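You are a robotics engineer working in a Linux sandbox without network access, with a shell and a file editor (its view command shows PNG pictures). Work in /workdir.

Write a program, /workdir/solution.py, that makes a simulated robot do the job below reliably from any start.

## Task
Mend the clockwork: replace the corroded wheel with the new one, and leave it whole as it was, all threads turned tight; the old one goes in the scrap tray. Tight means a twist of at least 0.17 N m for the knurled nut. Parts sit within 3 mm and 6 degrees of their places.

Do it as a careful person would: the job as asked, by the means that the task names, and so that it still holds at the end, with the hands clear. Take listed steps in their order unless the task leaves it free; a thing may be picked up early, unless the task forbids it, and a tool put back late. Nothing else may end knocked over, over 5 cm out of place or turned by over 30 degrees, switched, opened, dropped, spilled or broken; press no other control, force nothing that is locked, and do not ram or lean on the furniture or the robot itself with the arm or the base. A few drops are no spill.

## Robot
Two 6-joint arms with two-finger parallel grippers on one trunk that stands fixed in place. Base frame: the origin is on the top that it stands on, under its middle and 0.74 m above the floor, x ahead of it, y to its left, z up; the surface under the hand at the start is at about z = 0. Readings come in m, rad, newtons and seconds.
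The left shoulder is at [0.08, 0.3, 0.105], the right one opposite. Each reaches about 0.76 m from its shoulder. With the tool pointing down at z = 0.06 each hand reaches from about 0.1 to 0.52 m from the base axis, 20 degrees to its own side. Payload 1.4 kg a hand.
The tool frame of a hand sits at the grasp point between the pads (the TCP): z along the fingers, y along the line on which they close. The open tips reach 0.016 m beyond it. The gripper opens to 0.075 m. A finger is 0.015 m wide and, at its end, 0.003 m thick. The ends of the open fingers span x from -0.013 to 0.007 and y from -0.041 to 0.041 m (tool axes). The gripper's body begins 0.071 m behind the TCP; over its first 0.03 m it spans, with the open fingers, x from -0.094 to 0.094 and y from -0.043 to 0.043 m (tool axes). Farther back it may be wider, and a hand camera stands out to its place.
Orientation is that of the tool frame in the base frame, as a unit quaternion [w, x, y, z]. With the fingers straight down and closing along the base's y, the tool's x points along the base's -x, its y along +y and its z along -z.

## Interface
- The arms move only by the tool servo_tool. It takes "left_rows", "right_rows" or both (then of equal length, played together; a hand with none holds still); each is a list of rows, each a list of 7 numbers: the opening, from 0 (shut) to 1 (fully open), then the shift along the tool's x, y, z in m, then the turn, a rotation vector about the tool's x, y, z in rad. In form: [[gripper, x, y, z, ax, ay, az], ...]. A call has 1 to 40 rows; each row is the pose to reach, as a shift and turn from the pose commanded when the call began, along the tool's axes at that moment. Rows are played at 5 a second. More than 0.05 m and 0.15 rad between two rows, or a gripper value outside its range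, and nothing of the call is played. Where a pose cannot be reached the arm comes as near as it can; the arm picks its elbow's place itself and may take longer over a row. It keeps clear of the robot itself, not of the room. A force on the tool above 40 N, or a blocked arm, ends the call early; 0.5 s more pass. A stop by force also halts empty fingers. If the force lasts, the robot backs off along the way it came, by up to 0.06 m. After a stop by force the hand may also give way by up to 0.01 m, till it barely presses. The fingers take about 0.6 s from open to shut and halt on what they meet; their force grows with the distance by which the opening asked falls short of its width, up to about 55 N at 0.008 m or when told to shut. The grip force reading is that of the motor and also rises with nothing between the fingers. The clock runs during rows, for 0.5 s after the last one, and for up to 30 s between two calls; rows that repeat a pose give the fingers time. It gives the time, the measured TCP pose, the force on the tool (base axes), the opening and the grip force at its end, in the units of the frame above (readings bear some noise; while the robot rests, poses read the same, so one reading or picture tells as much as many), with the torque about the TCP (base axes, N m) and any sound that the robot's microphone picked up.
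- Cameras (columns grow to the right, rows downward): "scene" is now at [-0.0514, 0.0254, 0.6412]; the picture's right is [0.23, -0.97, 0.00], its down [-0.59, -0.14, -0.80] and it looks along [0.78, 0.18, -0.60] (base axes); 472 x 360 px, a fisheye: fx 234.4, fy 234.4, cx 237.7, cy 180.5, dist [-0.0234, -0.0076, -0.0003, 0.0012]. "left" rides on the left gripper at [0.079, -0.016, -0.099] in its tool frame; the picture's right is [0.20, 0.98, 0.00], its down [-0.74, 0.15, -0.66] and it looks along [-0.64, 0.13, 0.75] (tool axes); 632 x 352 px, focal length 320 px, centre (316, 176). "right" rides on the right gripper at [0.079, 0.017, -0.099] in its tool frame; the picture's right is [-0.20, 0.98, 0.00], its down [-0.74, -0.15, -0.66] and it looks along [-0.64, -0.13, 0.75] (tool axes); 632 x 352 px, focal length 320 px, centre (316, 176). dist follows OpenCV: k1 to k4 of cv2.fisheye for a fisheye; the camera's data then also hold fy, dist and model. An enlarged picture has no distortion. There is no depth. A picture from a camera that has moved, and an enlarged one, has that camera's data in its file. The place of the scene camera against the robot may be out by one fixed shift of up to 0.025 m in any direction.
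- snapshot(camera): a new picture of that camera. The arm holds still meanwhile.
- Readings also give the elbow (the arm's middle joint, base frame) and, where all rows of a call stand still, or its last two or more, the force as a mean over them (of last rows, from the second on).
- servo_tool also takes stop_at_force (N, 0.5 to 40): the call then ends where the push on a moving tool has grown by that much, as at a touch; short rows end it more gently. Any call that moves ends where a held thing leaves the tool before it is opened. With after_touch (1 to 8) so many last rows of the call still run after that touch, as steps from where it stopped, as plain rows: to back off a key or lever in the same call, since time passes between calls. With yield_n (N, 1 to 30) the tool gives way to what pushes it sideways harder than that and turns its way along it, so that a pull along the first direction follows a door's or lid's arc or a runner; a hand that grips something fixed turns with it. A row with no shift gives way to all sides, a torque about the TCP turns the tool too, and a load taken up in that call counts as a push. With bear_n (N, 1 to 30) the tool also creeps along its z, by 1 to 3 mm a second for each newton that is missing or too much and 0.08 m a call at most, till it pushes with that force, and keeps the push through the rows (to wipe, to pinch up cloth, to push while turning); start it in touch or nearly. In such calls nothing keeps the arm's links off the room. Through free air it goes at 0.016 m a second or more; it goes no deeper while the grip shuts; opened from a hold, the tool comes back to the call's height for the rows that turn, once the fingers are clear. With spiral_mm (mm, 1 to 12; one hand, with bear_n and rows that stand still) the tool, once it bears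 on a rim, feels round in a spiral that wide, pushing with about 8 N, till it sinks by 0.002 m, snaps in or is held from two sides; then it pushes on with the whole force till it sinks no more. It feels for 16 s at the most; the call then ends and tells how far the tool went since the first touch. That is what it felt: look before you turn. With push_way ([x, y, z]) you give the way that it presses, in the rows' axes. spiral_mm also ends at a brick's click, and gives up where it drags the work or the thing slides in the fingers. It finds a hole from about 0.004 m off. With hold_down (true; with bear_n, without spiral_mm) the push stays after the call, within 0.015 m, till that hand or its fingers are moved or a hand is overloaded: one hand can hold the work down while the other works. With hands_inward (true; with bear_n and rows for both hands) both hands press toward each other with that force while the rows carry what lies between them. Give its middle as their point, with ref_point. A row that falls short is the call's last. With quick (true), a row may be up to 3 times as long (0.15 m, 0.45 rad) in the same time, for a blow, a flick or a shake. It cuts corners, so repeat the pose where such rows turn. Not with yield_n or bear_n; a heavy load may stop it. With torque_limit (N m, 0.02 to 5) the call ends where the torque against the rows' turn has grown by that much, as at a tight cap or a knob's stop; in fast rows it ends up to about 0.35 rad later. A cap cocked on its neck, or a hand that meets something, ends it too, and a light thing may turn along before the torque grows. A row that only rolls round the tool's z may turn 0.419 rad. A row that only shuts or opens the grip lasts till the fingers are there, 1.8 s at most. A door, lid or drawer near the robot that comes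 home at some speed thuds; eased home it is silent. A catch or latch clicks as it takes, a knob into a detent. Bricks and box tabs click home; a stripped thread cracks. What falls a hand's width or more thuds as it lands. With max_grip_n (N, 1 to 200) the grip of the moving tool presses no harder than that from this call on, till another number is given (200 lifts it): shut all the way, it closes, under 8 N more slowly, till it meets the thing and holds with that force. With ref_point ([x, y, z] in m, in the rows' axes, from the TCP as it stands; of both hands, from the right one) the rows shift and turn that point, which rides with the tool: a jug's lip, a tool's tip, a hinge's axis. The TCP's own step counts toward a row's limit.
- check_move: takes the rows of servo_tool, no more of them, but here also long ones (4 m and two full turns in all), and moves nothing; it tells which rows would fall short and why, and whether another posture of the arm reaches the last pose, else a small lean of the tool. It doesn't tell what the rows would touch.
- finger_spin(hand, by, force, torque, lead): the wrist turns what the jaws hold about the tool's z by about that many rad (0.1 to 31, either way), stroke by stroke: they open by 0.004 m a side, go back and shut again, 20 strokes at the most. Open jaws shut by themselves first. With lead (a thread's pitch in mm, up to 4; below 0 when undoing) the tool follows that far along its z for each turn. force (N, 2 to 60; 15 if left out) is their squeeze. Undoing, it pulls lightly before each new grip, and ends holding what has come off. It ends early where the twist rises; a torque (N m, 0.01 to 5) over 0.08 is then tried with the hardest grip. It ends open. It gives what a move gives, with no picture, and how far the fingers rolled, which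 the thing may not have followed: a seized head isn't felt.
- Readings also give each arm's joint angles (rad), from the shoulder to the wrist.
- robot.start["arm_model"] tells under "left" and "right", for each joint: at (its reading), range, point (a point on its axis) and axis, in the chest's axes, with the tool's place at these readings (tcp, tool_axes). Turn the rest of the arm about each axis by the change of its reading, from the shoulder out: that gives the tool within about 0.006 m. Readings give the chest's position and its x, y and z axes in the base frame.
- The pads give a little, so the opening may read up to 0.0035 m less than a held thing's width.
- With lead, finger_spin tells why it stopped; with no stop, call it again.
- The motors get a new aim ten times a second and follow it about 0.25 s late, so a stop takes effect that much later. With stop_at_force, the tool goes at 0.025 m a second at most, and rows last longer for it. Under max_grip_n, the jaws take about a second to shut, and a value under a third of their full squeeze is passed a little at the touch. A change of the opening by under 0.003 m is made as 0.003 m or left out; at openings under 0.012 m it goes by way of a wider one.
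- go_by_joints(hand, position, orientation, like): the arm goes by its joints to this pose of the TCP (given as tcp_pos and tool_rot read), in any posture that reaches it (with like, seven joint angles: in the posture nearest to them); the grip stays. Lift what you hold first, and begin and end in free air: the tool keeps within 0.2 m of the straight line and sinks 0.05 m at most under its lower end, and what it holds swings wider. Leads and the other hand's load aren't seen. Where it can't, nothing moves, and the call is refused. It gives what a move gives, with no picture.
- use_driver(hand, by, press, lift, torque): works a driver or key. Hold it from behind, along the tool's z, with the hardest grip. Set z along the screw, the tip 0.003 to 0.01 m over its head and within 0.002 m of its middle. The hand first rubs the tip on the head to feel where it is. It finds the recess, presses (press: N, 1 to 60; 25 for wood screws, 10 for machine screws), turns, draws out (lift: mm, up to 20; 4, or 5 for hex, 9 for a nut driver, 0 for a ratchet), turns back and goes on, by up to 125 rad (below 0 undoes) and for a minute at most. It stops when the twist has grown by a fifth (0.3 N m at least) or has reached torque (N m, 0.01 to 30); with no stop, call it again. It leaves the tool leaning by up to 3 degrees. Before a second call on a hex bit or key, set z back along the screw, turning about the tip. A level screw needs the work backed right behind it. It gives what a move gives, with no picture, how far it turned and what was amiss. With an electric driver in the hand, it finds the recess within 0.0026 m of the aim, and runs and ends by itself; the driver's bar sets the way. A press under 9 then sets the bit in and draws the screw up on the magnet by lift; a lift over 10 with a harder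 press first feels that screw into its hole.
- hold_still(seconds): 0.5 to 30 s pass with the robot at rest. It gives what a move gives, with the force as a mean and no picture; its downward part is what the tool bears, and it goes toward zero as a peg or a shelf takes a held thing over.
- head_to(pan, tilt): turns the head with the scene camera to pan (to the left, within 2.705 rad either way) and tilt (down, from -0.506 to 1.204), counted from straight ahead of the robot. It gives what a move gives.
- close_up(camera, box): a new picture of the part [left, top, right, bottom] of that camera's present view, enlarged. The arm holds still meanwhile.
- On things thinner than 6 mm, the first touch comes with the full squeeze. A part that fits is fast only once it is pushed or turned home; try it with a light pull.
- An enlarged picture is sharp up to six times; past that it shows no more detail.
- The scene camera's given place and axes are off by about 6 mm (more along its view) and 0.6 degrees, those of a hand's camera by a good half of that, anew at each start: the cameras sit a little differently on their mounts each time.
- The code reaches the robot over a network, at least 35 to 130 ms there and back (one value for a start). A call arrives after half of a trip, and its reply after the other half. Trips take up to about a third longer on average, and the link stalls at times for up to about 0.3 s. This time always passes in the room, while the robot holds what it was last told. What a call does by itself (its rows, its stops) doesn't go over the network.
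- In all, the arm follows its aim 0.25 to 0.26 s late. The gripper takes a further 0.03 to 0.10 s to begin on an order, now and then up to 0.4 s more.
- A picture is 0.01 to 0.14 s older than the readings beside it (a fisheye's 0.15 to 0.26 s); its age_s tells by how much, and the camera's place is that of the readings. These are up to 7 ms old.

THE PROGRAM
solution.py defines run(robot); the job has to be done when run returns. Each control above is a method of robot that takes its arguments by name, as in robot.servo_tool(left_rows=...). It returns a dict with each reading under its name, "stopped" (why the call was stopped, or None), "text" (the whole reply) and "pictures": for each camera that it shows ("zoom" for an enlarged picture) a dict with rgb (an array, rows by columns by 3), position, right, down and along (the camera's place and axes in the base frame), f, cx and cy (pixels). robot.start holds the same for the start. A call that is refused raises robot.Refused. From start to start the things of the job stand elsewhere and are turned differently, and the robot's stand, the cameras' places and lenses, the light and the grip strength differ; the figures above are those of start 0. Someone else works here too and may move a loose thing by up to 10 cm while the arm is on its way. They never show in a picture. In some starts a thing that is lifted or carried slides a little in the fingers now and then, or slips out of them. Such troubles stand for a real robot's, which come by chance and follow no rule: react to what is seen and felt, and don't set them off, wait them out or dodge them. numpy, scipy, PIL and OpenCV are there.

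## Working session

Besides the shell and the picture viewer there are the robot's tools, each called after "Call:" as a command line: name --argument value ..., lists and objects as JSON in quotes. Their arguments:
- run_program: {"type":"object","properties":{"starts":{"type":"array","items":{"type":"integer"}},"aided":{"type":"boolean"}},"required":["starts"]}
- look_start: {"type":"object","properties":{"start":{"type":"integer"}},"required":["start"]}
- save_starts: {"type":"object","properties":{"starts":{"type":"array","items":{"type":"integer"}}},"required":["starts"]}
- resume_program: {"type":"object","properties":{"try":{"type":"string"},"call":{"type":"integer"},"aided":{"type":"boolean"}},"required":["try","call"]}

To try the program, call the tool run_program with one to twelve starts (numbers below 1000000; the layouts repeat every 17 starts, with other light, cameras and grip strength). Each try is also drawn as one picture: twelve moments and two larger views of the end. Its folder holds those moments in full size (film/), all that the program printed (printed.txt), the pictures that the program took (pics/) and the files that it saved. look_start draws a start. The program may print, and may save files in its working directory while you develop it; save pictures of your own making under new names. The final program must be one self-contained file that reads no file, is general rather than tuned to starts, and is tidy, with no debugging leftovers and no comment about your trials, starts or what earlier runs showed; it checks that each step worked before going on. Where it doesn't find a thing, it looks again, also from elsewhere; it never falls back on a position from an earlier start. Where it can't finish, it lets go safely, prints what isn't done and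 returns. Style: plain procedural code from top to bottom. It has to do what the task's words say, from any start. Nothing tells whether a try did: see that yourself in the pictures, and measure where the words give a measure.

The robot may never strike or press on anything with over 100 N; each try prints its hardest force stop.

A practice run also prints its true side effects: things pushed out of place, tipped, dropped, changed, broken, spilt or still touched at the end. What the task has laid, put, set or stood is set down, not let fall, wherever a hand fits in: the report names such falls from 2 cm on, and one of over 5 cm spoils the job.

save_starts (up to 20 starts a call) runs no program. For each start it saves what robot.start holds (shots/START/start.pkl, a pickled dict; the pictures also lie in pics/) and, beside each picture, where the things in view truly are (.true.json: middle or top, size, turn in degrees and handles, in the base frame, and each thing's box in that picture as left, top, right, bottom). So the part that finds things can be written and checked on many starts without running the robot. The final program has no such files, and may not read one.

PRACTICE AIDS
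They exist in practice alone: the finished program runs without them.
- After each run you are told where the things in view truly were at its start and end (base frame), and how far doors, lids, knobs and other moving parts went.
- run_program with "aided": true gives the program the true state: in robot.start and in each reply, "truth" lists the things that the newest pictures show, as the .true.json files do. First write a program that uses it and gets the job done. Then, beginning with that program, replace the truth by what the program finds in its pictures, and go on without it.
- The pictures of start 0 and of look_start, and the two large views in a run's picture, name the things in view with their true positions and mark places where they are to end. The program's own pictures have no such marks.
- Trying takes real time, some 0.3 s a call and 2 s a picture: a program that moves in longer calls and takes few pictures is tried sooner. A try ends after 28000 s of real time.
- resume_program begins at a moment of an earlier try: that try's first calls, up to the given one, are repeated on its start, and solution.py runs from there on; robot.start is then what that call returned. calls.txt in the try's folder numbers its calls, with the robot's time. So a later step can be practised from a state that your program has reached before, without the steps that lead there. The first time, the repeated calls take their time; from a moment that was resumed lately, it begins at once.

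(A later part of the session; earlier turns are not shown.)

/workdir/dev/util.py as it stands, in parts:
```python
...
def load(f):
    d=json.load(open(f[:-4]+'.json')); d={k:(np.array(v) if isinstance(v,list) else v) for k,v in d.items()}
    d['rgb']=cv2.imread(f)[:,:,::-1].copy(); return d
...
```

```bash
cd /workdir/dev; cat shapes.py scene.py
```

```text
# ---------------------------------------------------------------- the parts (metres, each in its own frame)

SEAT = {"barrel": (-0.040, 0.012, 0.032), "old wheel": (-0.009, -0.0121, 0.039), "new wheel": (-0.009, -0.0121, 0.039),
        "third wheel": (0.0234, 0.0062, 0.046), "escape wheel": (0.0532, -0.0093, 0.053), "bridge": (0.0, 0.0, 0.082),
        "first nut": (-0.088, 0.0, 0.085), "second nut": (0.088, 0.0, 0.085)}
NUTS = ("first nut", "second nut")
PITCH, THREAD = 0.001, 0.0068
POSTS = [SEAT[name][:2] for name in NUTS]
ARBORS = [SEAT[name] for name in ("new wheel", "third wheel", "escape wheel")]


def shape(edges, cyls=(), boxes=(), under=None, **more):
    """Edges are points with tangents, as seen from above and from under it. The solids are upright cylinders (x, y,
    radius, foot, top, number of points on each flank) and centred boxes (half length, half width, foot, top)."""
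    return {"edges": np.vstack(edges), "under": np.vstack(under or edges), "cyls": list(cyls), "boxes": list(boxes),
            "surface": surface(cyls, boxes), **more}


def disc(r, z, teeth, holes, circle=0.0, hole=0.0, saw=False):
    def at(k, depth):
        return (r - depth) * np.cos(2 * np.pi * k / teeth), (r - depth) * np.sin(2 * np.pi * k / teeth), z
    edges = [ring(hole, z, circle * np.cos(a), circle * np.sin(a), int(8 + 2400 * hole))
             for a in np.linspace(0, 2 * np.pi, holes, endpoint=False)]
    for k in range(teeth):
        edges += ([line(at(k + 0.2, 0), at(k + 1, 0.0021), 3)] if saw else
                  [line(at(k + 0.15, 0), at(k + 0.45, 0), 1), line(at(k + 0.6, 0.0021), at(k + 1, 0.0021), 1)])
    return edges


def wheel(r, teeth, holes, *more):
    hub = [ring(0.007, 0.025, n=24), ring(0.0028, 0.025, n=12)]
    pinion = [ring(0.0062, 0, n=20), ring(0.0027, 0, n=12)]
    cyls = [(0, 0, r - 0.0012, 0.008, 0.011, 0), (0, 0, 0.007, 0.011, 0.025, 6), (0, 0, 0.006, 0, 0.008, 0)]
    return shape(hub + disc(r, 0.011, teeth, holes, *more), cyls, under=pinion + disc(r, 0.008, teeth, holes, *more),
                 plain=shape([hub[0][::2], ring(r - 0.001, 0.011)], cyls, under=[pinion[0][::2], ring(r - 0.001, 0.008)]),
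                 search=(1.1, 130, 1, 15), radius=r, width=0.014, pads=(0.0195, 0.0002), pin=0.022,
                 turns=np.arange(0, 2 * np.pi / np.gcd(teeth, holes), 0.13))


def nut():
    top, foot = [ring(0.00335, 0.013, n=20), ring(0.0112, 0.013, n=44)], [ring(0.00335, 0, n=20), ring(0.0083, 0, n=36)]
    knurl = [zigzag(0.01253, 0.01203, z, 32) for z in (0.0045, 0.0124)]
    rims = [ring(0.0122, z, n=24) for z in (0.0045, 0.0124)]
    cyls = [(0, 0, 0.012, 0.0045, 0.0124, 0), (0, 0, 0.0112, 0.0124, 0.013, 0), (0, 0, 0.0083, 0, 0.0045, 0)]
    return shape(top + knurl, cyls, under=foot + knurl,
                 plain=shape(rims + [top[0][::2]], [(*cyls[0][:5], 3)] + cyls[1:], under=rims + [e[::2] for e in foot]),
                 search=(1.65, 170, 1, 13), radius=0.0125, width=0.025, pads=(0.0095, 0.0045), pin=0.0113, turns=np.arange(4) * np.pi / 64)


def bridge():
    face, back = [ring(0.0252, 0.016, n=60)], [ring(0.0262, 0.003, n=60)]
    hands = ([line((s * 0.001, 0.002, 0.0165), (s * 0.001, 0.018, 0.0165), 8) for s in (-1, 1)]
             + [line((0.002, s * 0.0013, 0.0165), (0.0125, s * 0.0013, 0.0165), 6) for s in (-1, 1)])
    bar = [[oblong(0.0999, 0.0119, z, 50, 8)] + [ring(0.0036, z, x, y, 12) for x, y in POSTS] for z in (0.0028, 0.0)]
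    solids = [(0, 0, 0.027, 0.003, 0.0145, 4)], [(0.0999, 0.0119, 0, 0.0028)]
    rims = [ring(0.0268, z, n=32) for z in (0.003, 0.0148)]
    return shape(face + hands + bar[0], *solids, under=back + rims[1:] + bar[1],
                 plain=shape([rims[1][::2], oblong(0.0999, 0.0119, 0.0015, 20, 4)], *solids[:1], under=[rims[0][::2], oblong(0.0999, 0.0119, 0.0015, 20, 4)]),
                 search=(0.8, 22, 36, 8), radius=0.027, width=0.054, pads=(0.0125, 0.0055), pin=0.0143, turns=(0, np.pi))


# Of a part that is handled: plain is its rough outline, the same however it is turned about its axis; width is its
# width between the pads; pads tells how high up they take it from above and from below; pin is how far its pin
# rises above its seat.
SHAPE = {
    "stand": shape([oblong(0.0999, 0.0499, 0.0267, 60, 30), oblong(0.1101, 0.0598, 0.0215, 30, 16)]
                   + [ring(0.002, 0.0963, x, y, 10) for x, y in POSTS]
                   + [ring(0.0015, z + 0.022, x, y, 8) for x, y, z in ARBORS],
                   [(x, y, 0.0057, 0.027, 0.082, 16) for x, y in POSTS] + [(x, y, 0.003, 0.082, 0.0955, 0) for x, y in POSTS]
                   + [(x, y, 0.0025, z, z + 0.021, 5) for x, y, z in ARBORS]
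                   + [(x, y, 0.0046, 0.027, z, 4) for x, y, z in ARBORS]),
    "bridge": bridge(), "first nut": nut(), "second nut": nut(), "barrel": wheel(0.032, 64, 0),
    "old wheel": wheel(0.03, 56, 4, 0.017, 0.0068), "new wheel": wheel(0.03, 56, 4, 0.017, 0.0068),
    "third wheel": wheel(0.026, 48, 5, 0.015, 0.0049), "escape wheel": wheel(0.021, 24, 6, 0.0125, 0.0022, True)}
MIDDLE = frame((0, 0, 0.009))
FLIP = frame((0, 0, 0.0185), rot((np.pi, 0, 0)))


def finger_edges(width):
    E = []
    for s in (-1, 1):
        def at(x, y, z):
            return x, s * (width / 2 + y), z
        E += [line(at(0.0045, 0.00295, 0.0153), at(0.00495, 0.0074, -0.0113), 16),
              line(at(0.00495, 0.0074, -0.0113), at(0.0051, 0.0172, -0.035), 12),
              line(at(0.0045, 0.0003, 0.016), at(0.0045, 0.0017, 0.016), 4),
              line(at(0.0035, 0.0, 0.016), at(-0.0081, 0.0, 0.0153), 8),
              line(at(-0.0081, 0.0, 0.0153), at(-0.0382, 0.0011, -0.02), 16)]
    return np.vstack(E)


def finger_hulls(width):
    tip = [(0.005, 0, 0.0165), (0.005, 0.003, 0.016), (-0.0085, 0, 0.016), (-0.0085, 0.003, 0.016)]
    waist = [(0.005, 0, -0.0113), (0.005, 0.0075, -0.0113), (-0.031, 0, -0.0113), (-0.031, 0.0075, -0.0113)]
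    root = [(0.007, 0, -0.06), (0.007, 0.03, -0.06), (-0.075, 0, -0.06), (-0.075, 0.03, -0.06)]
    return [(np.array(h) + (0, width / 2, 0)) * (1, s, 1) for h in (tip + waist, waist + root) for s in (-1, 1)]


# ---------------------------------------------------------------- the table as the head sees it

CELL, PAD = 0.0016, 90
GRID = np.stack(np.meshgrid(np.arange(0.02, 0.57, CELL), np.arange(-0.54, 0.66, CELL), indexing="ij"), -1)


def top_view(views, z):
    """The pictures laid on the level plane at height z, each cell from the picture that has it nearest its middle."""
    P = np.dstack([GRID, np.full(GRID.shape[:2], z)])
    rgb, best = np.zeros(P.shape, np.uint8), np.ones(P.shape[:2])
    for view in views:
        u = pixels(view, apply(inv(view["pose"]), P)).astype(np.float32)
        off = np.abs(2 * u / (np.array(view["free"].shape[::-1]) - 1) - 1).max(2)
        off[cv2.remap(view["free"], u[..., 0], u[..., 1], cv2.INTER_NEAREST) == 0] = 1
        rgb[off < best] = cv2.remap(view["rgb"], u[..., 0], u[..., 1], cv2.INTER_LINEAR)[off < best]
        best = np.minimum(best, off)
    return rgb


def edge_maps(grad):
    """For 12 directions, how clearly an edge runs that way at each cell."""
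    total = grad[..., 0] + grad[..., 2] + 1e-12
    clear = total / (total + 0.035 ** 2)
    maps = []
    for a in np.arange(12) * np.pi / 12:
        across = grad @ np.float32([np.cos(a) ** 2, -np.sin(2 * a), np.sin(a) ** 2])
        maps.append(np.pad(cv2.GaussianBlur(clear * (across / total) ** 6 - 0.2 * clear, (0, 0), 0.8), PAD))
    return maps


def match(maps, cells, stride, weights):
    """At each place of the padded maps, the weighted sum of their values at these offsets from it."""
    h, w = np.array(maps[0].shape) - 2 * PAD
    score = np.zeros(maps[0][:h:stride, :w:stride].shape, np.float32)
    for m, (i, j), weight in zip(maps, np.clip(np.round(cells).astype(int) + PAD, 0, 2 * PAD), np.float32(weights)):
        score += weight * m[i:i + h:stride, j:j + w:stride]
    return score


def peaks(scores, count, apart):
    """Row, column and number of the highest values in a series of score maps, that many cells apart."""
    best, which = -np.inf, 0
    for k, score in enumerate(scores):
        which, best = np.where(score > best, k, which), np.maximum(best, score)
    found = []
    for _ in range(count):
        i, j = np.unravel_index(best.argmax(), best.shape)
        found.append((i, j, which[i, j]))
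        cv2.circle(best, (int(j), int(i)), apart, -1, -1)
    return found


def way_of(rows, columns):
    return np.round(np.arctan2(columns, rows) * 12 / np.pi).astype(int) % 12


def scan(views, E, yaws, count):
    """The likeliest places (x, y, yaw) on the table for the level edges E."""
    stride = 1 if len(yaws) == 1 else 2
    level = np.round(E[:, 2] / 0.012)
    maps = {k: edge_maps(gradients(top_view(views, E[level == k, 2].mean()), 0.7)) for k in set(level)}
    turned = [(E[:, :3] @ rot((0, 0, yaw)).T, E[:, 3:] @ rot((0, 0, yaw)).T) for yaw in yaws]
    scores = (match([maps[k][way] for k, way in zip(level, way_of(t[:, 0], t[:, 1]))], p[:, :2] / CELL, stride, np.ones(len(E)))
              for p, t in turned)
    return [(*GRID[i * stride, j * stride], yaws[k]) for i, j, k in peaks(scores, count, 12 // stride)]


def faces(name, T):
    """Whether a flat part at T shows its face to the camera. Seen edge on, any straight edge would pass for it."""
    return name in NUTS or abs(T[:3, 2] @ unit(T[:3, 3])) > 0.3


def drafts(view, name, point, up, sizes, others, places, each):
    """Rough fits of a part that lies either way up along up, about as far off as point (both in the camera's frame):
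    at each of its likeliest places, so many with different axes."""
    plain, (cone, count, spins, radius) = SHAPE[name]["plain"], SHAPE[name]["search"]
    rough, coarse = (shrunk_view(view, k * radius * point[2] / (view["f"] * SHAPE[name]["radius"])) for k in (1, 1.7))
    maps, guesses, scores, found = edge_maps(rough["grad"]), [], [], []
    for side, k, spin in product((1, -1), np.arange(0.5, count), np.arange(spins) * np.pi / spins):
        tilt = np.arccos(1 - k / count * (1 - np.cos(cone))) * np.array([np.cos(2.4 * k), np.sin(2.4 * k), 0])
        T = frame(point, tipping((0, 0, 1), side * up) @ rot(tilt)) @ flat(0, 0, 0, spin) @ inv(MIDDLE)
        E = outline(plain, inv(T)[:3, 3])
        _, u, n = normals(rough, E[~hidden(E[:, :3], inv(T)[:3, 3], plain, -0.0004)], T)
        ways = way_of(n[:, 0], -n[:, 1])
        weights = np.bincount(ways // 2)[ways // 2] ** -0.5
        for size in sizes if faces(name, T) else ():
            guesses.append((T[:3, :3], size))
            scores.append(match([maps[way] for way in ways], (u - pixels(rough, point))[:, ::-1] * size, 1, weights / (weights.sum() + 3)))
    scores, axes = np.array(scores), np.array([R[:, 2] for R, _ in guesses])
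    for i, j, _ in peaks(scores, places, radius // 2):
        i, j = max(i - radius // 4, 0), max(j - radius // 4, 0)
        near = scores[:, i:i + radius // 2 + 1, j:j + radius // 2 + 1].copy()
        for _ in range(each):
            k, down, across = np.unravel_index(near.argmax(), near.shape)
            near[axes @ axes[k] > 0.96] = -1
            R, size = guesses[k]
            p = np.r_[((j + across, i + down) - rough["c"]) / rough["f"], 1] * point[2] / size
            T = frame(p, tipping(unit(point), unit(p)) @ R) @ inv(MIDDLE)
            C = along_ray(T, 0.04 * p[2], spread(0.001, (6, 6, 0.1 + 3 * (spins > 1))))
            found.append(fit(coarse, [(plain, np.eye(4))], T, C, others))
    return sorted(found, key=lambda found: -found["even"])


def detailed(view, name, draft, others):
    """The fit of a part's whole shape, however it is turned about its axis, near a rough pose."""
    C = along_ray(draft, 0.015 * draft[2, 3], spread(0.0006, 3))
    return fit(view, [(SHAPE[name], np.eye(4))], draft, C, others, 2 + 8 // len(SHAPE[name]["turns"]), SHAPE[name]["turns"])


def tray_in(views):
    """Pose of the floor of the red scrap tray, or None."""
    rgb = top_view(views, 0.016).astype(np.float32)
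    r, g, b = np.moveaxis(rgb + 10, 2, 0)
    red = (r > 1.7 * g) & (g - b < 0.25 * (r - b))
    area = cv2.blur(np.float32(1.4 * red - 0.4 * rgb.any(2)), (int(0.115 / CELL),) * 2)
    return flat(*GRID[area > area.max() - 0.005].mean(0), 0.004) if area.max() > 0.3 else None


def bare_table(views):
    """Mask of the cells where the table is bare."""
    rgb = top_view(views, 0.0)
    colour = cv2.GaussianBlur(np.log(rgb.astype(np.float32) + 10), (0, 0), 1.5)
    tint = colour - colour.mean(2, keepdims=True)
    grad = gradients(rgb, 1.0)
    bare = (np.linalg.norm(tint - np.median(tint, (0, 1)), axis=2) < 0.15) & (grad[..., 0] + grad[..., 2] < 0.08 ** 2)
    bare = cv2.erode((bare & rgb.any(2)).astype(np.uint8), np.ones((5, 5), np.uint8))
    _, label, stats, _ = cv2.connectedComponentsWithStats(bare, connectivity=4)
    return (bare > 0) & (stats[label, cv2.CC_STAT_AREA] * CELL ** 2 > 0.03)


def changes(now, before, where):
    """The places (x, y) within the mask where, at which two top views differ."""
    ratio = np.log((now + np.float32(20)) / (before + np.float32(20)))
    changed = where & (np.linalg.norm(ratio - np.median(ratio, (0, 1)), axis=2) > 0.25)
    changed = cv2.GaussianBlur(np.float32(changed), (0, 0), 6)
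    return [GRID[i, j] for i, j, _ in peaks([changed], 20, 35) if changed[i, j] > 0.35]
```

```bash
cd /workdir; for s in 65 66 57 69 63; do d=$(ls -d runs/025_start$s); echo "== $d"; cat $d/printed.txt | uniq -c | head -30; done; grep -n "take first nut" runs/025_start6[78]/trace.txt runs/025_start53/trace.txt | cut -c1-200
```

```text
== runs/025_start65
      1 INJECTED drop of second nut at [0.295 0.08  0.139]
      1 second nut: the arm was stopped
      1 INJECTED drop of third wheel at [0.366 0.288 0.142]
      1 third wheel: the arm was stopped
      4 third wheel: it is nowhere to be seen
      1 INJECTED drop of old wheel at [0.384 0.253 0.144]
      1 old wheel: the arm was stopped
      1 new wheel: it is not where it was
     13 third wheel: the hands cannot meet
      1 Not done: third wheel, escape wheel, bridge, first nut, second nut
== runs/025_start66
      1 INJECTED drop of bridge at [0.269 0.186 0.138]
      1 bridge: the arm was stopped
      2 bridge: it is nowhere to be seen
      1 INJECTED drop of escape wheel at [0.297 0.352 0.14 ]
      1 escape wheel: the arm was stopped
      1 INJECTED drop of old wheel at [0.387 0.156 0.148]
      1 old wheel: the arm was stopped
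      1 bridge: it is not where it was
      1 bridge: it is nowhere to be seen
      1 bridge: it is not where it was
      7 bridge: it is nowhere to be seen
      1 Not done: bridge, first nut, second nut
== runs/025_start57
      1 INJECTED drop of escape wheel at [ 0.333 -0.115  0.138]
      1 escape wheel: the arm was stopped
      1 INJECTED drop of old wheel at [0.437 0.286 0.141]
      1 old wheel: the arm was stopped
      1 INJECTED drop of third wheel at [ 0.332 -0.101  0.142]
      1 third wheel: the arm was stopped
      2 escape wheel: the fingers do not get round it
      1 second nut: it is not where it was
      1 Done.
== runs/025_start69
      1 INJECTED drop of second nut at [0.252 0.066 0.139]
      1 second nut: the arm was stopped
      1 INJECTED drop of old wheel at [0.39  0.205 0.144]
      1 old wheel: the arm was stopped
      1 INJECTED drop of new wheel at [0.296 0.071 0.138]
      1 new wheel: the arm was stopped
      1 new wheel: the fingers do not get round it
      1 Done.
== runs/025_start63
      1 INJECTED drop of old wheel at [0.443 0.244 0.14 ]
      1 old wheel: the arm was stopped
      1 Done.
runs/025_start67/trace.txt:299:[416 475s] take first nut left [-0.0052  0.      0.0202  1.4369  2.4888  0.2172] aside 0.77
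runs/025_start68/trace.txt:323:[460 467s] take first nut left [-0.0052  0.      0.0202  2.3311  1.7888  0.3523] aside -0.05
runs/025_start53/trace.txt:404:[553 518s] take first nut left [ 0.0029  0.      0.0202 -2.4789 -1.4312  0.5673] aside -0.16
```

```bash
cd /workdir; grep -n -E "=====|MISHAP|INJECT|search|found|take |set down| id " runs/025_start65/trace.txt | cut -c1-210 | head -90
```

```text
1:[0 0s] ===== search new wheel 0
11:[15 9s] search new wheel last [0.36   0.1915 0.    ] suspects []
12:[15 9s] found new wheel [0.1553 0.0325 0.0034 0.002  0.0057 1.0309] stand [ 0.36    0.1915  0.      0.      0.     -1.0814] tray [0.3992 0.428 ]
13:[15 9s] ===== take_off second nut 0
39:[45 99s] INJECTED second nut [0.2948 0.0797 0.1386]
40:[45 99s] MISHAP second nut the arm was stopped
41:[46 100s] ===== search second nut 0
48:[56 105s] search second nut last [0.2948 0.0797 0.1386] suspects [[0.3, 0.079], [0.233, 0.606], [0.478, 0.134], [0.119, 0.66], [0.177, 0.612], [0.329, 0.622]]
50:[60 114s] v014 id 0.74 second nut left s 0.83 n 263 d [-0.3  6.7 20.1] [25.9 -7.4  6. ]
51:[60 114s] found second nut [ 0.3037  0.0767  0.0012 -0.002   0.0149  1.1415] stand [ 0.36    0.1915  0.      0.      0.     -1.0814] tray [0.3992 0.428 ]
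52:[60 114s] ===== take_off first nut 0
80:[96 201s] set down first nut [ 0.2881  0.3533  0.0002 -0.0044 -0.0016 -2.4843]
81:[96 201s] ===== take_off bridge 0
83:[98 203s] take bridge left [-0.002  -0.      0.0225  2.2214 -2.2214 -0.    ] aside 0.84
93:[120 222s] set down bridge [ 0.2208  0.1328  0.0017 -0.026   0.0141 -1.3715]
94:[120 222s] ===== take_off escape wheel 0
96:[122 224s] take escape wheel left [ 0.001   0.      0.0299  0.3906 -2.9671 -0.0294] aside -0.35
105:[141 241s] set down escape wheel [ 0.2977  0.007   0.0015 -0.0077  0.0001 -1.1544]
106:[141 241s] ===== take_off third wheel 0
108:[143 243s] take third wheel left [-0.002   0.      0.0295  1.2022 -2.9025 -0.    ] aside 0.08
114:[156 255s] INJECTED third wheel [0.3663 0.2885 0.1424]
115:[156 255s] MISHAP third wheel the arm was stopped
116:[157 256s] ===== search third wheel 0
119:[167 260s] search third wheel last [0.3663 0.2885 0.1424] suspects [[0.412, 0.199], [0.45, 0.158], [0.199, 0.609], [0.374, 0.241], [0.482, 0.338], [0.383, 0.298], [0.388, 0.148], [0.145, 0.66], [0.254, 0.59
121:[171 266s] v042 id 0.20 third wheel left s 0.22 n 190 d [-36.7  -2.4   8.1] [  12.8  -16.2 -125.5]
123:[175 274s] v043 id 0.16 third wheel left s 0.39 n 35 d [-22.6  13.6 -29.4] [ 83.8 -16.1 107.7]
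124:[176 274s] v044 id 0.21 third wheel left s 0.23 n 210 d [-33.6   4.6  13.1] [ -11.2   86.6 -156.5]
125:[177 274s] v045 id 0.21 third wheel left s 0.23 n 210 d [ 0.2  0.6 -0.6] [ 1.5 -4.4 32.9]
127:[181 291s] v046 id 0.22 third wheel left s 0.22 n 223 d [ 8.3 -3.5 49.9] [ -54.4 -145.   -26.1]
128:[182 291s] v047 id 0.20 third wheel left s 0.23 n 218 d [-36.4 -14.5  10.3] [-15.3  11.4 -25.3]
130:[186 304s] v048 id 0.12 third wheel left s 0.14 n 216 d [-14.9  20.2  39. ] [-100.8  114.5  -51.4]
131:[187 304s] v049 id 0.12 third wheel left s 0.13 n 212 d [-13.7  18.5  31.5] [175.4 -23.   -2. ]
132:[188 304s] v050 id 0.14 third wheel left s 0.15 n 201 d [-20.1 -10.3  27.2] [-66.2 114.5 -45.6]
134:[192 322s] v051 id 0.22 third wheel left s 0.26 n 210 d [0.5 0.8 0.9] [-0.3  1.2 37.5]
136:[196 332s] v052 id 0.24 third wheel left s 0.27 n 213 d [  6.8 -27.   15.9] [158.8  15.6  40.3]
137:[197 332s] v053 id 0.23 third wheel left s 0.25 n 195 d [-31.9 -33.3   1.5] [-25.8   6.1  56.7]
138:[198 332s] v054 id 0.09 third wheel left s 0.10 n 215 d [-10.5  12.   28.6] [-146.7   97.1   37.5]
140:[202 352s] v055 id 0.28 third wheel left s 0.34 n 199 d [-1.9 -2.8  5.5] [1.3 2.5 7.5]
141:[203 352s] v056 id 0.14 third wheel left s 0.15 n 226 d [ 9.9 17.2 32.9] [ 82.7 136.5 -34.6]
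143:[207 365s] v057 id 0.17 third wheel left s 0.20 n 226 d [-5.4 -1.4 26.1] [-170.     4.4   -5.9]
144:[208 365s] v058 id 0.20 third wheel left s 0.24 n 205 d [ 26.4 -22.   -3.6] [-39.6  41.9 130.1]
146:[212 377s] v059 id 0.27 third wheel left s 0.31 n 223 d [ 1.   1.5 -3. ] [-1.2  4.1 74.7]
147:[213 377s] v060 id 0.26 third wheel left s 0.34 n 109 d [ 9.4 14.  40. ] [154.5 -77.6  -9.4]
148:[214 377s] v061 id 0.19 third wheel left s 0.22 n 216 d [-9.7 -0.1 11.8] [ 13.4   0.9 -43.2]
150:[218 394s] v062 id 0.26 third wheel left s 0.30 n 220 d [ 0.8 -2.7  8. ] [ -7.6   9.9 121.1]
151:[219 394s] v063 id 0.26 third wheel left s 0.30 n 59 d [26.3 39.1 21.2] [-128.7  -35.    66.1]
153:[223 406s] v064 id 0.28 third wheel left s 0.31 n 223 d [ 1.1 -4.6 -0.3] [-30.1 -20.  -58.9]
154:[224 406s] v065 id 0.29 third wheel left s 0.30 n 218 d [ -0.7 -15.2  23. ] [-4.8  1.  16.5]
156:[228 420s] v066 id 0.19 third wheel left s 0.22 n 179 d [-3.6 25.6 17.1] [ -4.5   0.3 -15.7]
157:[229 420s] v067 id 0.12 third wheel left s 0.15 n 214 d [-8.5 -6.6 -7. ] [-0.   3.7 -6.8]
158:[230 420s] v068 id 0.28 third wheel left s 0.30 n 232 d [25.4  2.6 68.2] [  20.9 -155.    28.6]
160:[234 444s] v069 id 0.26 third wheel left s 0.28 n 218 d [-0.9 -0.7  8.5] [11.2  8.2 93.5]
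161:[235 444s] v070 id 0.27 third wheel left s 0.29 n 220 d [-2.7  8.5 11.1] [ 52.2  30.5 -19.6]
162:[236 444s] v071 id 0.18 third wheel left s 0.19 n 215 d [-8.6 -3.8 30. ] [103.7  21.1 -74.8]
164:[240 472s] v072 id 0.19 third wheel left s 0.20 n 223 d [-37.3   3.8  16.8] [ -1.2 -17.8 -58.2]
165:[241 472s] v073 id 0.18 third wheel left s 0.23 n 228 d [-5.6  5.  10.3] [129.   -7.7  51.7]
166:[242 472s] v074 id 0.29 third wheel left s 0.37 n 63 d [-35.1  10.7 -24. ] [58.9 32.2 15.1]
167:[242 472s] MISHAP third wheel it is nowhere to be seen
168:[242 472s] ===== search third wheel 1
171:[252 495s] search third wheel last [0.3663 0.2885 0.1424] suspects [[0.412, 0.199], [0.45, 0.158], [0.374, 0.241], [0.482, 0.337], [0.383, 0.298], [0.388, 0.148], [0.114, 0.66], [0.188, 0.62], [0.26, 0.602]
173:[256 502s] v076 id 0.17 third wheel left s 0.19 n 160 d [ 2.   3.1 36.6] [-161.2   60.2    2.4]
174:[257 502s] v077 id 0.08 third wheel left s 0.11 n 177 d [-6.2 -8.4  5.5] [  5.3  32.7 136. ]
176:[261 518s] v078 id 0.26 third wheel left s 0.29 n 175 d [-17.7 -19.    3.8] [ 8.6 -1.7 21.5]
177:[262 518s] v079 id 0.23 third wheel left s 0.26 n 209 d [-0.1  0.5  0.4] [ 0.9  0.8 83.3]
178:[263 518s] v080 id 0.12 third wheel left s 0.13 n 175 d [15.5 -3.2 32.8] [-100.9   34.3  -70.4]
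180:[267 543s] v081 id 0.20 third wheel left s 0.23 n 198 d [-21.5 -19.4   5.1] [ -0.1   1.4 -74.3]
181:[268 543s] v082 id 0.22 third wheel left s 0.25 n 221 d [28.4 -1.6 37.9] [-104.4  -88.5   14.4]
182:[269 543s] v083 id 0.11 third wheel left s 0.14 n 122 d [-17.3 -11.8  13.8] [ -72.4    2.  -133.5]
184:[273 566s] v084 id 0.11 third wheel left s 0.19 n 172 d [-1.8  6.7  3.5] [ -0.1  -3.  -72.5]
185:[274 566s] v085 id 0.22 third wheel left s 0.26 n 96 d [ 56.1   9.5 -18.2] [ 61.1  19.5 147.7]
186:[275 566s] v086 id 0.13 third wheel left s 0.15 n 216 d [ 12.4 -31.3 -10.8] [   3.1  -25.5 -169.8]
188:[279 588s] v087 id 0.23 third wheel left s 0.25 n 215 d [0.7 2.1 1.5] [ -4.1  -0.1 129. ]
189:[280 588s] v088 id 0.20 third wheel left s 0.23 n 215 d [-9.8  0.7  5.5] [ 12.5 -88.9  98.2]
191:[284 600s] v089 id 0.21 third wheel left s 0.26 n 213 d [ 11.4 -25.9 -24.5] [-17.9  25.4 -27.1]
192:[285 600s] v090 id 0.23 third wheel left s 0.24 n 220 d [ -1.6 -10.  -17.8] [ 4.7 -3.8  9.6]
194:[289 621s] v091 id 0.26 third wheel left s 0.28 n 214 d [2.  7.3 6. ] [ 7.  -5.  63.2]
195:[290 621s] v092 id 0.20 third wheel left s 0.24 n 121 d [  2.8 -25.5  -4.6] [-142.2  -53.8  -68.3]
196:[291 621s] v093 id 0.20 third wheel left s 0.23 n 219 d [20.3  5.8 18.7] [-0.6  8.6 40.2]
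198:[295 646s] v094 id 0.17 third wheel left s 0.20 n 220 d [42.5 10.5 53.6] [  77.6 -153.7  -19.4]
199:[296 646s] v095 id 0.20 third wheel left s 0.24 n 218 d [20.7  2.5 16.7] [ -2.2   0.1 -40. ]
200:[297 646s] v096 id 0.13 third wheel left s 0.14 n 190 d [-2.9 -4.7 -2.1] [ 1.3  9.4 66.5]
202:[301 674s] v097 id 0.30 third wheel left s 0.32 n 223 d [ 0.3 -2.8 -2.1] [ -16.7  -28.  -118.1]
203:[302 674s] v098 id 0.27 third wheel left s 0.30 n 208 d [19.9 -1.3 45.4] [ -41.8   57.8 -101. ]
204:[303 674s] v099 id 0.31 third wheel left s 0.33 n 220 d [ 1.1 -9.4 18.3] [  10.9   -7.8 -179.1]
206:[307 694s] v100 id 0.25 third wheel left s 0.30 n 223 d [ 0.5  2.4 -7.2] [-6.8 -7.1 79.9]
207:[308 694s] v101 id 0.27 third wheel left s 0.29 n 219 d [-6.  10.2 13. ] [  0.6   8.7 -28.5]
208:[309 694s] v102 id 0.29 third wheel left s 0.33 n 93 d [-72.7  42.4 -30.4] [107.   38.  -29.4]
210:[313 717s] v103 id 0.12 third wheel left s 0.14 n 192 d [-2.9 -1.8 -3.5] [ 1.5 10.5 58.9]
211:[314 717s] v104 id 0.09 third wheel left s 0.14 n 26 d [-12.6 -12.2  30.8] [41.3 -2.9 96.1]
212:[314 717s] MISHAP third wheel it is nowhere to be seen
```

```bash
cd /workdir; grep -E "=====|MISHAP|INJECT|found|take |set down" runs/025_start65/trace.txt | cut -c1-210 | sed -n 20,70p; ls runs/025_start65 | grep -v "^v" | head -70
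```

```text
[157 256s] ===== search third wheel 0
[242 472s] MISHAP third wheel it is nowhere to be seen
[242 472s] ===== search third wheel 1
[314 717s] MISHAP third wheel it is nowhere to be seen
[314 717s] ===== search third wheel 2
[396 1019s] MISHAP third wheel it is nowhere to be seen
[396 1019s] ===== search third wheel 3
[674 2015s] MISHAP third wheel it is nowhere to be seen
[674 2015s] ===== search third wheel 4
[756 2279s] found third wheel [ 0.4861  0.344   0.0237  1.8944 -1.6537 -0.1914] stand [ 0.36    0.1915  0.      0.      0.     -1.0814] tray [0.3992 0.428 ]
[756 2279s] ===== scrap old wheel 0
[757 2279s] take old wheel left [-0.002   0.      0.0295  1.2022 -2.9025 -0.    ] aside 0.06
[771 2301s] INJECTED old wheel [0.3837 0.2531 0.1442]
[771 2301s] MISHAP old wheel the arm was stopped
[772 2302s] ===== search old wheel 0
[792 2317s] found old wheel [ 0.4799  0.1978  0.0013 -0.1991 -0.1124  2.1397] stand [ 0.36    0.1915  0.      0.      0.     -1.0814] tray [0.3992 0.428 ]
[792 2317s] ===== scrap old wheel 1
[793 2317s] take old wheel left [-0.002   0.      0.0295  2.7207  1.5708 -0.    ] aside 0.29
[818 2343s] set down old wheel [ 0.3951  0.4385  0.0062  0.0038 -0.0164  2.9082]
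[818 2343s] ===== put_back new wheel 0
[820 2344s] take new wheel left [-0.002   0.      0.0295 -2.9025 -1.2022  0.    ] aside -0.10
[824 2350s] MISHAP new wheel it is not where it was
[824 2350s] ===== search new wheel 1
[839 2363s] found new wheel [ 0.1073  0.1149  0.0031 -0.0063  0.0108  1.019 ] stand [ 0.36    0.1915  0.      0.      0.     -1.0814] tray [0.3992 0.428 ]
[839 2363s] ===== put_back new wheel 1
[840 2363s] take new wheel left [-0.002   0.      0.0295 -2.2214 -2.2214  0.    ] aside 0.77
[889 2398s] ===== put_back third wheel 0
[891 2400s] take third wheel left [-0.0008 -0.      0.0118 -0.3138  0.5435 -1.0144] aside 0.55
[906 2415s] MISHAP third wheel the hands cannot meet
[906 2415s] ===== park third wheel 0
[907 2416s] MISHAP third wheel the hands cannot meet
[907 2416s] ===== park third wheel 1
[908 2417s] MISHAP third wheel the hands cannot meet
[908 2417s] ===== park third wheel 2
[909 2418s] MISHAP third wheel the hands cannot meet
[909 2418s] ===== park third wheel 3
[910 2419s] MISHAP third wheel the hands cannot meet
[910 2419s] ===== park third wheel 4
[911 2420s] MISHAP third wheel the hands cannot meet
[911 2420s] ===== park third wheel 5
[912 2420s] MISHAP third wheel the hands cannot meet
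[912 2420s] ===== park third wheel 6
[913 2421s] MISHAP third wheel the hands cannot meet
[913 2421s] ===== park third wheel 7
[914 2422s] MISHAP third wheel the hands cannot meet
[914 2422s] ===== park third wheel 8
[915 2423s] MISHAP third wheel the hands cannot meet
[915 2423s] ===== park third wheel 9
[916 2424s] MISHAP third wheel the hands cannot meet
[916 2424s] ===== park third wheel 10
[917 2425s] MISHAP third wheel the hands cannot meet
calls.txt
ck_0_search_new.pkl
ck_120_take_off_escape.pkl
ck_141_take_off_third.pkl
ck_157_search_third.pkl
ck_15_take_off_second.pkl
ck_242_search_third.pkl
ck_314_search_third.pkl
ck_396_search_third.pkl
ck_46_search_second.pkl
ck_60_take_off_first.pkl
ck_674_search_third.pkl
ck_756_scrap_old.pkl
ck_772_search_old.pkl
ck_792_scrap_old.pkl
ck_818_put_back_new.pkl
ck_824_search_new.pkl
ck_839_put_back_new.pkl
ck_889_put_back_third.pkl
ck_906_park_third.pkl
ck_907_park_third.pkl
ck_908_park_third.pkl
ck_909_park_third.pkl
ck_910_park_third.pkl
ck_911_park_third.pkl
ck_912_park_third.pkl
ck_913_park_third.pkl
ck_914_park_third.pkl
ck_915_park_third.pkl
ck_916_park_third.pkl
ck_917_park_third.pkl
ck_96_take_off_bridge.pkl
film
film.png
log.pkl
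pics
printed.txt
solution.py
trace.txt
tray.jpg
```

```bash
cd /workdir; grep -E "=====|MISHAP|INJECT|found|take |set down" runs/025_start66/trace.txt | cut -c1-210 | sed -n 1,60p; grep -E " id .* bridge" runs/025_start66/trace.txt | awk '$5>0.3' | cut -c1-150 | head -30
```

```text
[0 0s] ===== search new wheel 0
[15 9s] found new wheel [ 0.1895 -0.0911  0.0018 -0.0016  0.0073  1.0813] stand [ 0.2011  0.0629  0.      0.      0.     -0.3584] tray [0.4424 0.2832]
[15 9s] ===== take_off second nut 0
[52 99s] set down second nut [ 0.317   0.1508 -0.0005 -0.0006 -0.0019 -2.0511]
[52 99s] ===== take_off first nut 0
[89 181s] set down first nut [ 0.2592  0.1708 -0.0003  0.0037  0.0035 -1.5519]
[89 181s] ===== take_off bridge 0
[91 183s] take bridge left [-0.002   0.      0.0225 -2.2214 -2.2214  0.    ] aside -0.90
[104 196s] INJECTED bridge [0.2692 0.1858 0.1382]
[104 196s] MISHAP bridge the arm was stopped
[105 197s] ===== search bridge 0
[151 453s] MISHAP bridge it is nowhere to be seen
[151 453s] ===== search bridge 1
[194 713s] MISHAP bridge it is nowhere to be seen
[194 713s] ===== search bridge 2
[207 735s] found bridge [ 0.2265  0.1404  0.0538 -2.5052  0.6219 -0.0107] stand [ 0.2011  0.0629  0.      0.      0.     -0.3584] tray [0.4424 0.2832]
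[207 735s] ===== take_off escape wheel 0
[208 735s] take escape wheel left [-0.002   0.      0.0295 -1.9125 -2.4924  0.    ] aside -0.71
[220 768s] INJECTED escape wheel [0.2971 0.3522 0.1395]
[220 768s] MISHAP escape wheel the arm was stopped
[221 769s] ===== search escape wheel 0
[241 790s] found escape wheel [ 0.3611  0.313  -0.003   0.0179 -0.0119  2.9765] stand [ 0.2011  0.0629  0.      0.      0.     -0.3584] tray [0.4434 0.2832]
[241 790s] ===== take_off third wheel 0
[242 790s] take third wheel left [-0.002   0.      0.0295 -0.8131 -3.0345  0.    ] aside 0.08
[261 812s] set down third wheel [ 0.2896  0.3632 -0.0017  0.0142  0.0125  0.7703]
[261 812s] ===== scrap old wheel 0
[263 814s] take old wheel left [-0.002   0.      0.0295 -1.2022 -2.9025  0.    ] aside -0.06
[274 825s] INJECTED old wheel [0.3874 0.1556 0.1482]
[274 825s] MISHAP old wheel the arm was stopped
[275 826s] ===== search old wheel 0
[289 837s] found old wheel [ 0.3809  0.1264  0.0224 -3.1171  0.2739  0.021 ] stand [ 0.2011  0.0629  0.      0.      0.     -0.3584] tray [0.4436 0.2832]
[289 837s] ===== scrap old wheel 1
[290 837s] take old wheel left [-0.002  -0.      0.0098 -0.      0.     -2.618 ] aside 0.84
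[338 908s] set down old wheel [ 0.3565 -0.0695 -0.0016  0.0032  0.0152  2.3137]
[341 914s] take old wheel left [ 0.001   0.      0.0299 -3.1328  0.      0.2354] aside 0.07
[368 939s] set down old wheel [ 0.4454  0.2882  0.0032 -0.0052  0.0208 -2.778 ]
[368 939s] ===== put_back new wheel 0
[371 944s] take new wheel right [-0.002  -0.      0.0295 -0.4101 -3.1147  0.    ] aside -0.20
[415 973s] ===== put_back third wheel 0
[418 979s] take third wheel left [-0.002   0.      0.0295 -0.4101 -3.1147  0.    ] aside 0.24
[457 1005s] ===== put_back escape wheel 0
[459 1007s] take escape wheel left [-0.002   0.      0.0295 -3.1147 -0.4101  0.    ] aside 0.05
[500 1034s] ===== put_back bridge 0
[504 1042s] take bridge left [-0.0033  0.      0.0059  0.4307  0.0567  2.8498] aside -0.06
[507 1046s] MISHAP bridge it is not where it was
[507 1046s] ===== search bridge 3
[678 2251s] MISHAP bridge it is nowhere to be seen
[678 2251s] ===== search bridge 4
[698 2337s] found bridge [0.2264 0.1441 0.034  0.0347 2.8084 0.4593] stand [ 0.2011  0.0629  0.      0.      0.     -0.3584] tray [0.4433 0.2828]
[698 2337s] ===== put_back bridge 1
[699 2337s] take bridge left [-0.0007  0.      0.0059 -0.0393 -0.2983  0.2598] aside 1.03
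[701 2351s] MISHAP bridge it is not where it was
[701 2351s] ===== search bridge 5
[750 2557s] MISHAP bridge it is nowhere to be seen
[750 2557s] ===== search bridge 6
[799 2900s] MISHAP bridge it is nowhere to be seen
[799 2900s] ===== search bridge 7
[974 4272s] MISHAP bridge it is nowhere to be seen
[974 4272s] ===== search bridge 8
[1031 4664s] MISHAP bridge it is nowhere to be seen
[148 429s] v054 id 0.31 bridge left s 0.36 n 152 d [ 9.9  4.  25.2] [ -51.3 -143.5   26.7]
[207 735s] v079 id 0.37 bridge left s 0.57 n 166 d [ 9.8  7.6 16.5] [39.9 11.7 -0.3]
[524 1091s] v190 id 0.34 bridge left s 0.39 n 39 d [-116.1  114.7  167.6] [-15.2 -28.4  -3.3]
[551 1333s] v208 id 0.34 bridge left s 0.38 n 103 d [ 0.1 25.1 10.9] [-94.1 123.9  70. ]
[563 1415s] v216 id 0.33 bridge left s 0.41 n 149 d [-67.2 -64.9   7.5] [-12.4 -27.  103.4]
[566 1438s] v221 id 0.35 bridge left s 0.41 n 199 d [ 17.2  12.4 -19.3] [-159.    14.8  -46.8]
[603 1726s] v242 id 0.32 bridge left s 0.37 n 136 d [83.5 17.4 70.3] [ 128.4 -120.6   12.3]
[622 1861s] v252 id 0.33 bridge left s 0.38 n 157 d [-17.3  -0.  -43.5] [36.6  8.  -1.9]
[634 1950s] v261 id 0.33 bridge left s 0.38 n 175 d [ -94.5 -162.8   28. ] [-115.8   59.4   54.7]
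[649 2063s] v269 id 0.47 bridge right s 0.50 n 144 d [-31.4 -32.  -16.7] [ 91.1  51.  127.7]
[653 2087s] v272 id 0.40 bridge left s 0.47 n 103 d [  20.6 -171.7 -143.5] [-168.6   56.6   12.1]
[692 2279s] v284 id 0.35 bridge left s 0.38 n 155 d [-21.2   1.4 -30.8] [ 37.5 -63.7 138.3]
[695 2311s] v288 id 0.31 bridge left s 0.46 n 199 d [-2.1 -9.9  5.1] [  -6.4    6.6 -170.5]
[698 2337s] v290 id 0.38 bridge left s 0.49 n 140 d [ 0.  -1.1  7.4] [ 17.3 -47.4 161.4]
[714 2362s] v293 id 0.32 bridge left s 0.38 n 147 d [-10.1   7.3 -10. ] [ 41.1 -21.2 161.7]
[723 2412s] v300 id 0.34 bridge left s 0.54 n 97 d [-2.2 16.5  1.7] [61.  -7.1 11.6]
[729 2458s] v307 id 0.31 bridge left s 0.36 n 134 d [ 8.3  5.6 26.8] [ -85.  -151.5  -13.1]
[793 2855s] v338 id 0.38 bridge left s 0.42 n 154 d [3.7 3.4 3.4] [ -3.9 -25.  135.8]
[793 2855s] v339 id 0.38 bridge left s 0.39 n 134 d [  57.5 -144.1  233.4] [100.   20.  -70.3]
[824 3055s] v355 id 0.39 bridge left s 0.40 n 175 d [-24.   60.7  54.1] [ 99.9 -65.8 -68.3]
[824 3055s] v356 id 0.40 bridge left s 0.45 n 157 d [ 24.2  67.4 -55.4] [ -74.4   82.1 -100.7]
[827 3087s] v358 id 0.35 bridge left s 0.38 n 113 d [3.5 2.3 2.3] [-4.2  8.4 -4.8]
[842 3212s] v368 id 0.33 bridge left s 0.43 n 139 d [79.6 41.9 26.3] [ -8.8 -48.5 -48.1]
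[845 3243s] v370 id 0.33 bridge left s 0.38 n 155 d [ -8.8  -2.6 -16.1] [  9.6  10.6 127.8]
[845 3243s] v371 id 0.33 bridge left s 0.42 n 147 d [ 71.1 171.2 173.5] [-91.7  58.   20.1]
[866 3439s] v386 id 0.34 bridge left s 0.48 n 117 d [2.2 7.8 3.8] [142.6   6.8  -2.4]
[869 3461s] v387 id 0.31 bridge left s 0.35 n 147 d [ 22.4  37.  -20.4] [ -15.   -41.7 -136.7]
[880 3553s] v396 id 0.32 bridge left s 0.35 n 170 d [  77.6 -243.1   47.3] [ -47.1 -100.6  -40. ]
[894 3661s] v404 id 0.31 bridge left s 0.37 n 140 d [-77.1  43.3  21.2] [-146.8  -92.1   46.3]
[897 3692s] v405 id 0.31 bridge left s 0.33 n 154 d [ 70.9 -27.7 -43.5] [18.3 23.2 20.8]
```

```bash
cd /workdir; ls runs/025_start66/film | head -20; cat dev/mont.py
```

```text
00_0s.png
01_92s.png
02_303s.png
03_814s.png
04_1194s.png
05_1922s.png
06_2585s.png
07_3117s.png
08_3894s.png
09_4971s.png
10_5863s.png
11_6892s.png
import sys,cv2,numpy as np,glob
# mont.py out cols scale files...
out,cols,sc=sys.argv[1],int(sys.argv[2]),float(sys.argv[3])
I=[]
for f in sys.argv[4:]:
    im=cv2.imread(f); im=cv2.resize(im,None,fx=sc,fy=sc,interpolation=cv2.INTER_AREA if sc<1 else cv2.INTER_CUBIC)
    cv2.putText(im,f.split('/')[-1][:-4],(3,12),0,0.45,(0,255,255),1); I.append(im)
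H=max(i.shape[0] for i in I);W=max(i.shape[1] for i in I)
M=np.zeros((H*((len(I)+cols-1)//cols),W*cols,3),np.uint8)
for k,i in enumerate(I): M[k//cols*H:k//cols*H+i.shape[0],k%cols*W:k%cols*W+i.shape[1]]=i
cv2.imwrite('/workdir/pics/'+out+'.png',M); print(M.shape)
```

```bash
cd /workdir; python3 dev/mont.py m 2 0.8 runs/025_start66/v079.jpg runs/025_start66/v290.jpg runs/025_start66/v300.jpg runs/025_start66/v054.jpg; grep -n -A3 "take bridge left \[-0.00[03]" runs/025_start66/trace.txt | cut -c1-150
```

```text
(564, 1012, 3)
362:[504 1042s] take bridge left [-0.0033  0.      0.0059  0.4307  0.0567  2.8498] aside -0.06
363-[507 1046s] v184 bridge  s 0.26 n 154 d [-4.1 13.  -5.8] [-0.7 -3.3 -5.5]
364-[507 1046s] MISHAP bridge it is not where it was
365-[507 1046s] ===== search bridge 3
--
538:[699 2337s] take bridge left [-0.0007  0.      0.0059 -0.0393 -0.2983  0.2598] aside 1.03
539-[701 2351s] v291 bridge  s 0.15 n 99 d [-27.4 -16.9  -8.4] [-1.7 -0.1 -1. ]
540-[701 2351s] MISHAP bridge it is not where it was
541-[701 2351s] ===== search bridge 5
```

View /workdir/pics/m.png

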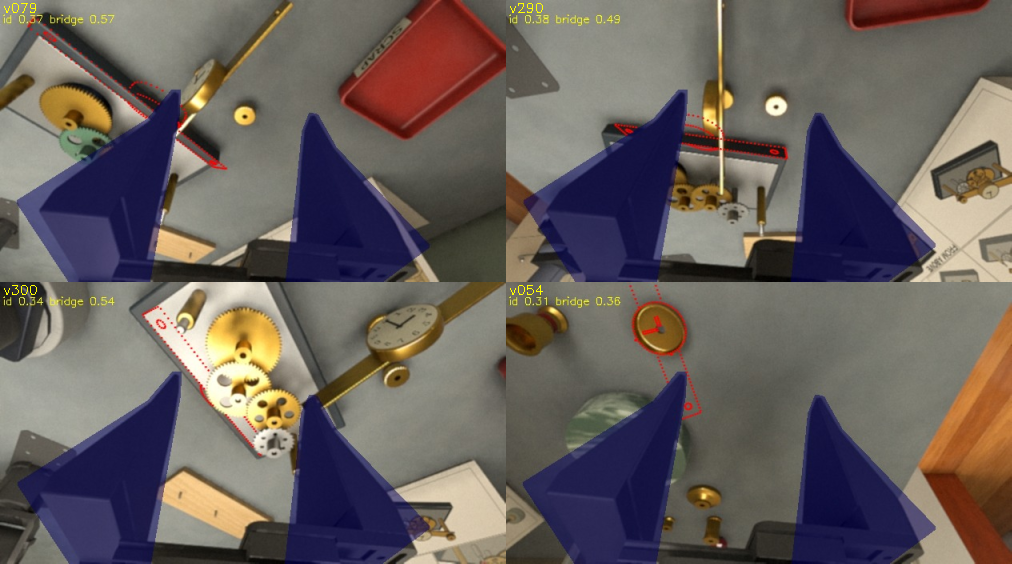

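```bash
cd /workdir; ls shots | head -30; python3 - <<'E'
import json,glob
for s in range(17):
    f=glob.glob(f'shots/{s}/**/*scene*.true.json',recursive=True)
    if not f: continue
    d=json.load(open(f[0]))
    if s==3: print(str(d)[:600])
    th=d if isinstance(d,list) else d.get('things',d)
    out=[]
    for t in th:
        p=t.get('middle') or t.get('top')
        if p and (abs(p[1])>0.42): out.append((t['name'],[round(x,3) for x in p],t.get('size')))
    print(s,out)
E
```

```text
0
1
10
11
12
13
14
15
16
2
3
4
5
6
7
8
9
0 [('movement scrap', [0.395, 0.48, 0.004], [0.114, 0.104])]
1 []
2 [('movement scrap', [0.445, 0.43, 0.004], [0.114, 0.104])]
{'time_s': 0.0, 'things': [{'name': 'movement stand', 'centre': [0.265, -0.02, 0.048], 'size': [0.22, 0.12, 0.096], 'yaw': -122.0, 'tilt': 0, 'foot_top_z': [0.0, 0.096], 'box': [135, 171, 218, 220]}, {'name': 'spring barrel', 'centre': [0.297, 0.007, 0.043], 'size': [0.064, 0.064, 0.029], 'yaw': -122.0, 'tilt': 0, 'foot_top_z': [0.028, 0.057], 'box': [151, 175, 165, 195]}, {'name': 'third wheel', 'centre': [0.258, -0.043, 0.059], 'size': [0.052, 0.052, 0.025], 'yaw': -122.0, 'tilt': 0, 'foot_top_z': [0.046, 0.071], 'box': [173, 178, 187, 195]}, {'name': 'escape wheel', 'centre': [0.229, -0.06,
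3 []
4 [('movement scrap', [0.395, 0.43, 0.004], [0.114, 0.104])]
5 [('movement scrap', [0.445, 0.53, 0.004], [0.114, 0.104])]
6 []
7 []
8 []
9 [('movement scrap', [0.445, 0.53, 0.004], [0.114, 0.104])]
10 []
11 []
12 []
13 [('movement scrap', [0.445, 0.53, 0.004], [0.114, 0.104])]
14 [('movement scrap', [0.395, 0.43, 0.004], [0.114, 0.104])]
15 []
16 []
```

```bash
cd /workdir; python3 - <<'E'
import json,glob
for s in (3,6,12):
    seen={}
    for f in glob.glob(f'shots/{s}/**/*.true.json',recursive=True):
        for t in json.load(open(f))['things']: seen[t['name']]=t
    print(s,[(n,t.get('centre') or t.get('top'),t['size']) for n,t in seen.items() if not any(k in n for k in('wheel','nut','barrel','bridge'))])
E
ls runs/023_start54 | grep -v -E "^v|^ck"; python3 dev/mont.py m 2 0.9 shots/3/pics/*right.png runs/023_start54/film/11_*.png
```

```text
3 [('movement stand', [0.265, -0.02, 0.048], [0.22, 0.12, 0.096]), ('movement scrap', [0.395, 0.23, 0.004], [0.114, 0.104]), ('scrap tray', [0.395, 0.23, 0.011], [0.12, 0.11, 0.022]), ('dinner candle', [0.4, 0.46, 0.038], [0.02, 0.02, 0.066]), ('peg board', [0.28, -0.325, 0.012], [0.09, 0.21, 0.024]), ('short candle cup', [0.29, 0.415, 0.018], [0.03, 0.03, 0.036]), ('candle holder block', [0.4, 0.46, 0.011], [0.18, 0.055, 0.022])]
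6 [('movement stand', [0.3, -0.017, 0.048], [0.22, 0.12, 0.096]), ('movement scrap', [0.445, 0.28, 0.004], [0.114, 0.104]), ('scrap tray', [0.445, 0.28, 0.011], [0.12, 0.11, 0.022]), ('peg board', [0.291, -0.27, 0.012], [0.09, 0.21, 0.024]), ('dinner candle', [0.45, 0.51, 0.038], [0.02, 0.02, 0.066]), ('short candle cup', [0.34, 0.465, 0.018], [0.03, 0.03, 0.036]), ('lens board', [0.35, -0.51, 0.037], [0.021, 0.12, 0.074])]
12 [('movement stand', [0.278, -0.018, 0.048], [0.22, 0.12, 0.096]), ('movement scrap', [0.445, 0.28, 0.004], [0.114, 0.104]), ('scrap tray', [0.445, 0.28, 0.011], [0.12, 0.11, 0.022]), ('peg board', [0.343, -0.286, 0.012], [0.09, 0.21, 0.024]), ('dinner candle', [0.45, 0.51, 0.038], [0.02, 0.02, 0.066]), ('short candle cup', [0.34, 0.465, 0.018], [0.03, 0.03, 0.036]), ('lens board', [0.35, -0.51, 0.037], [0.021, 0.12, 0.074])]
calls.txt
film
film.png
log.pkl
pics
printed.txt
solution.py
trace.txt
tray.jpg
(360, 1152, 3)
```

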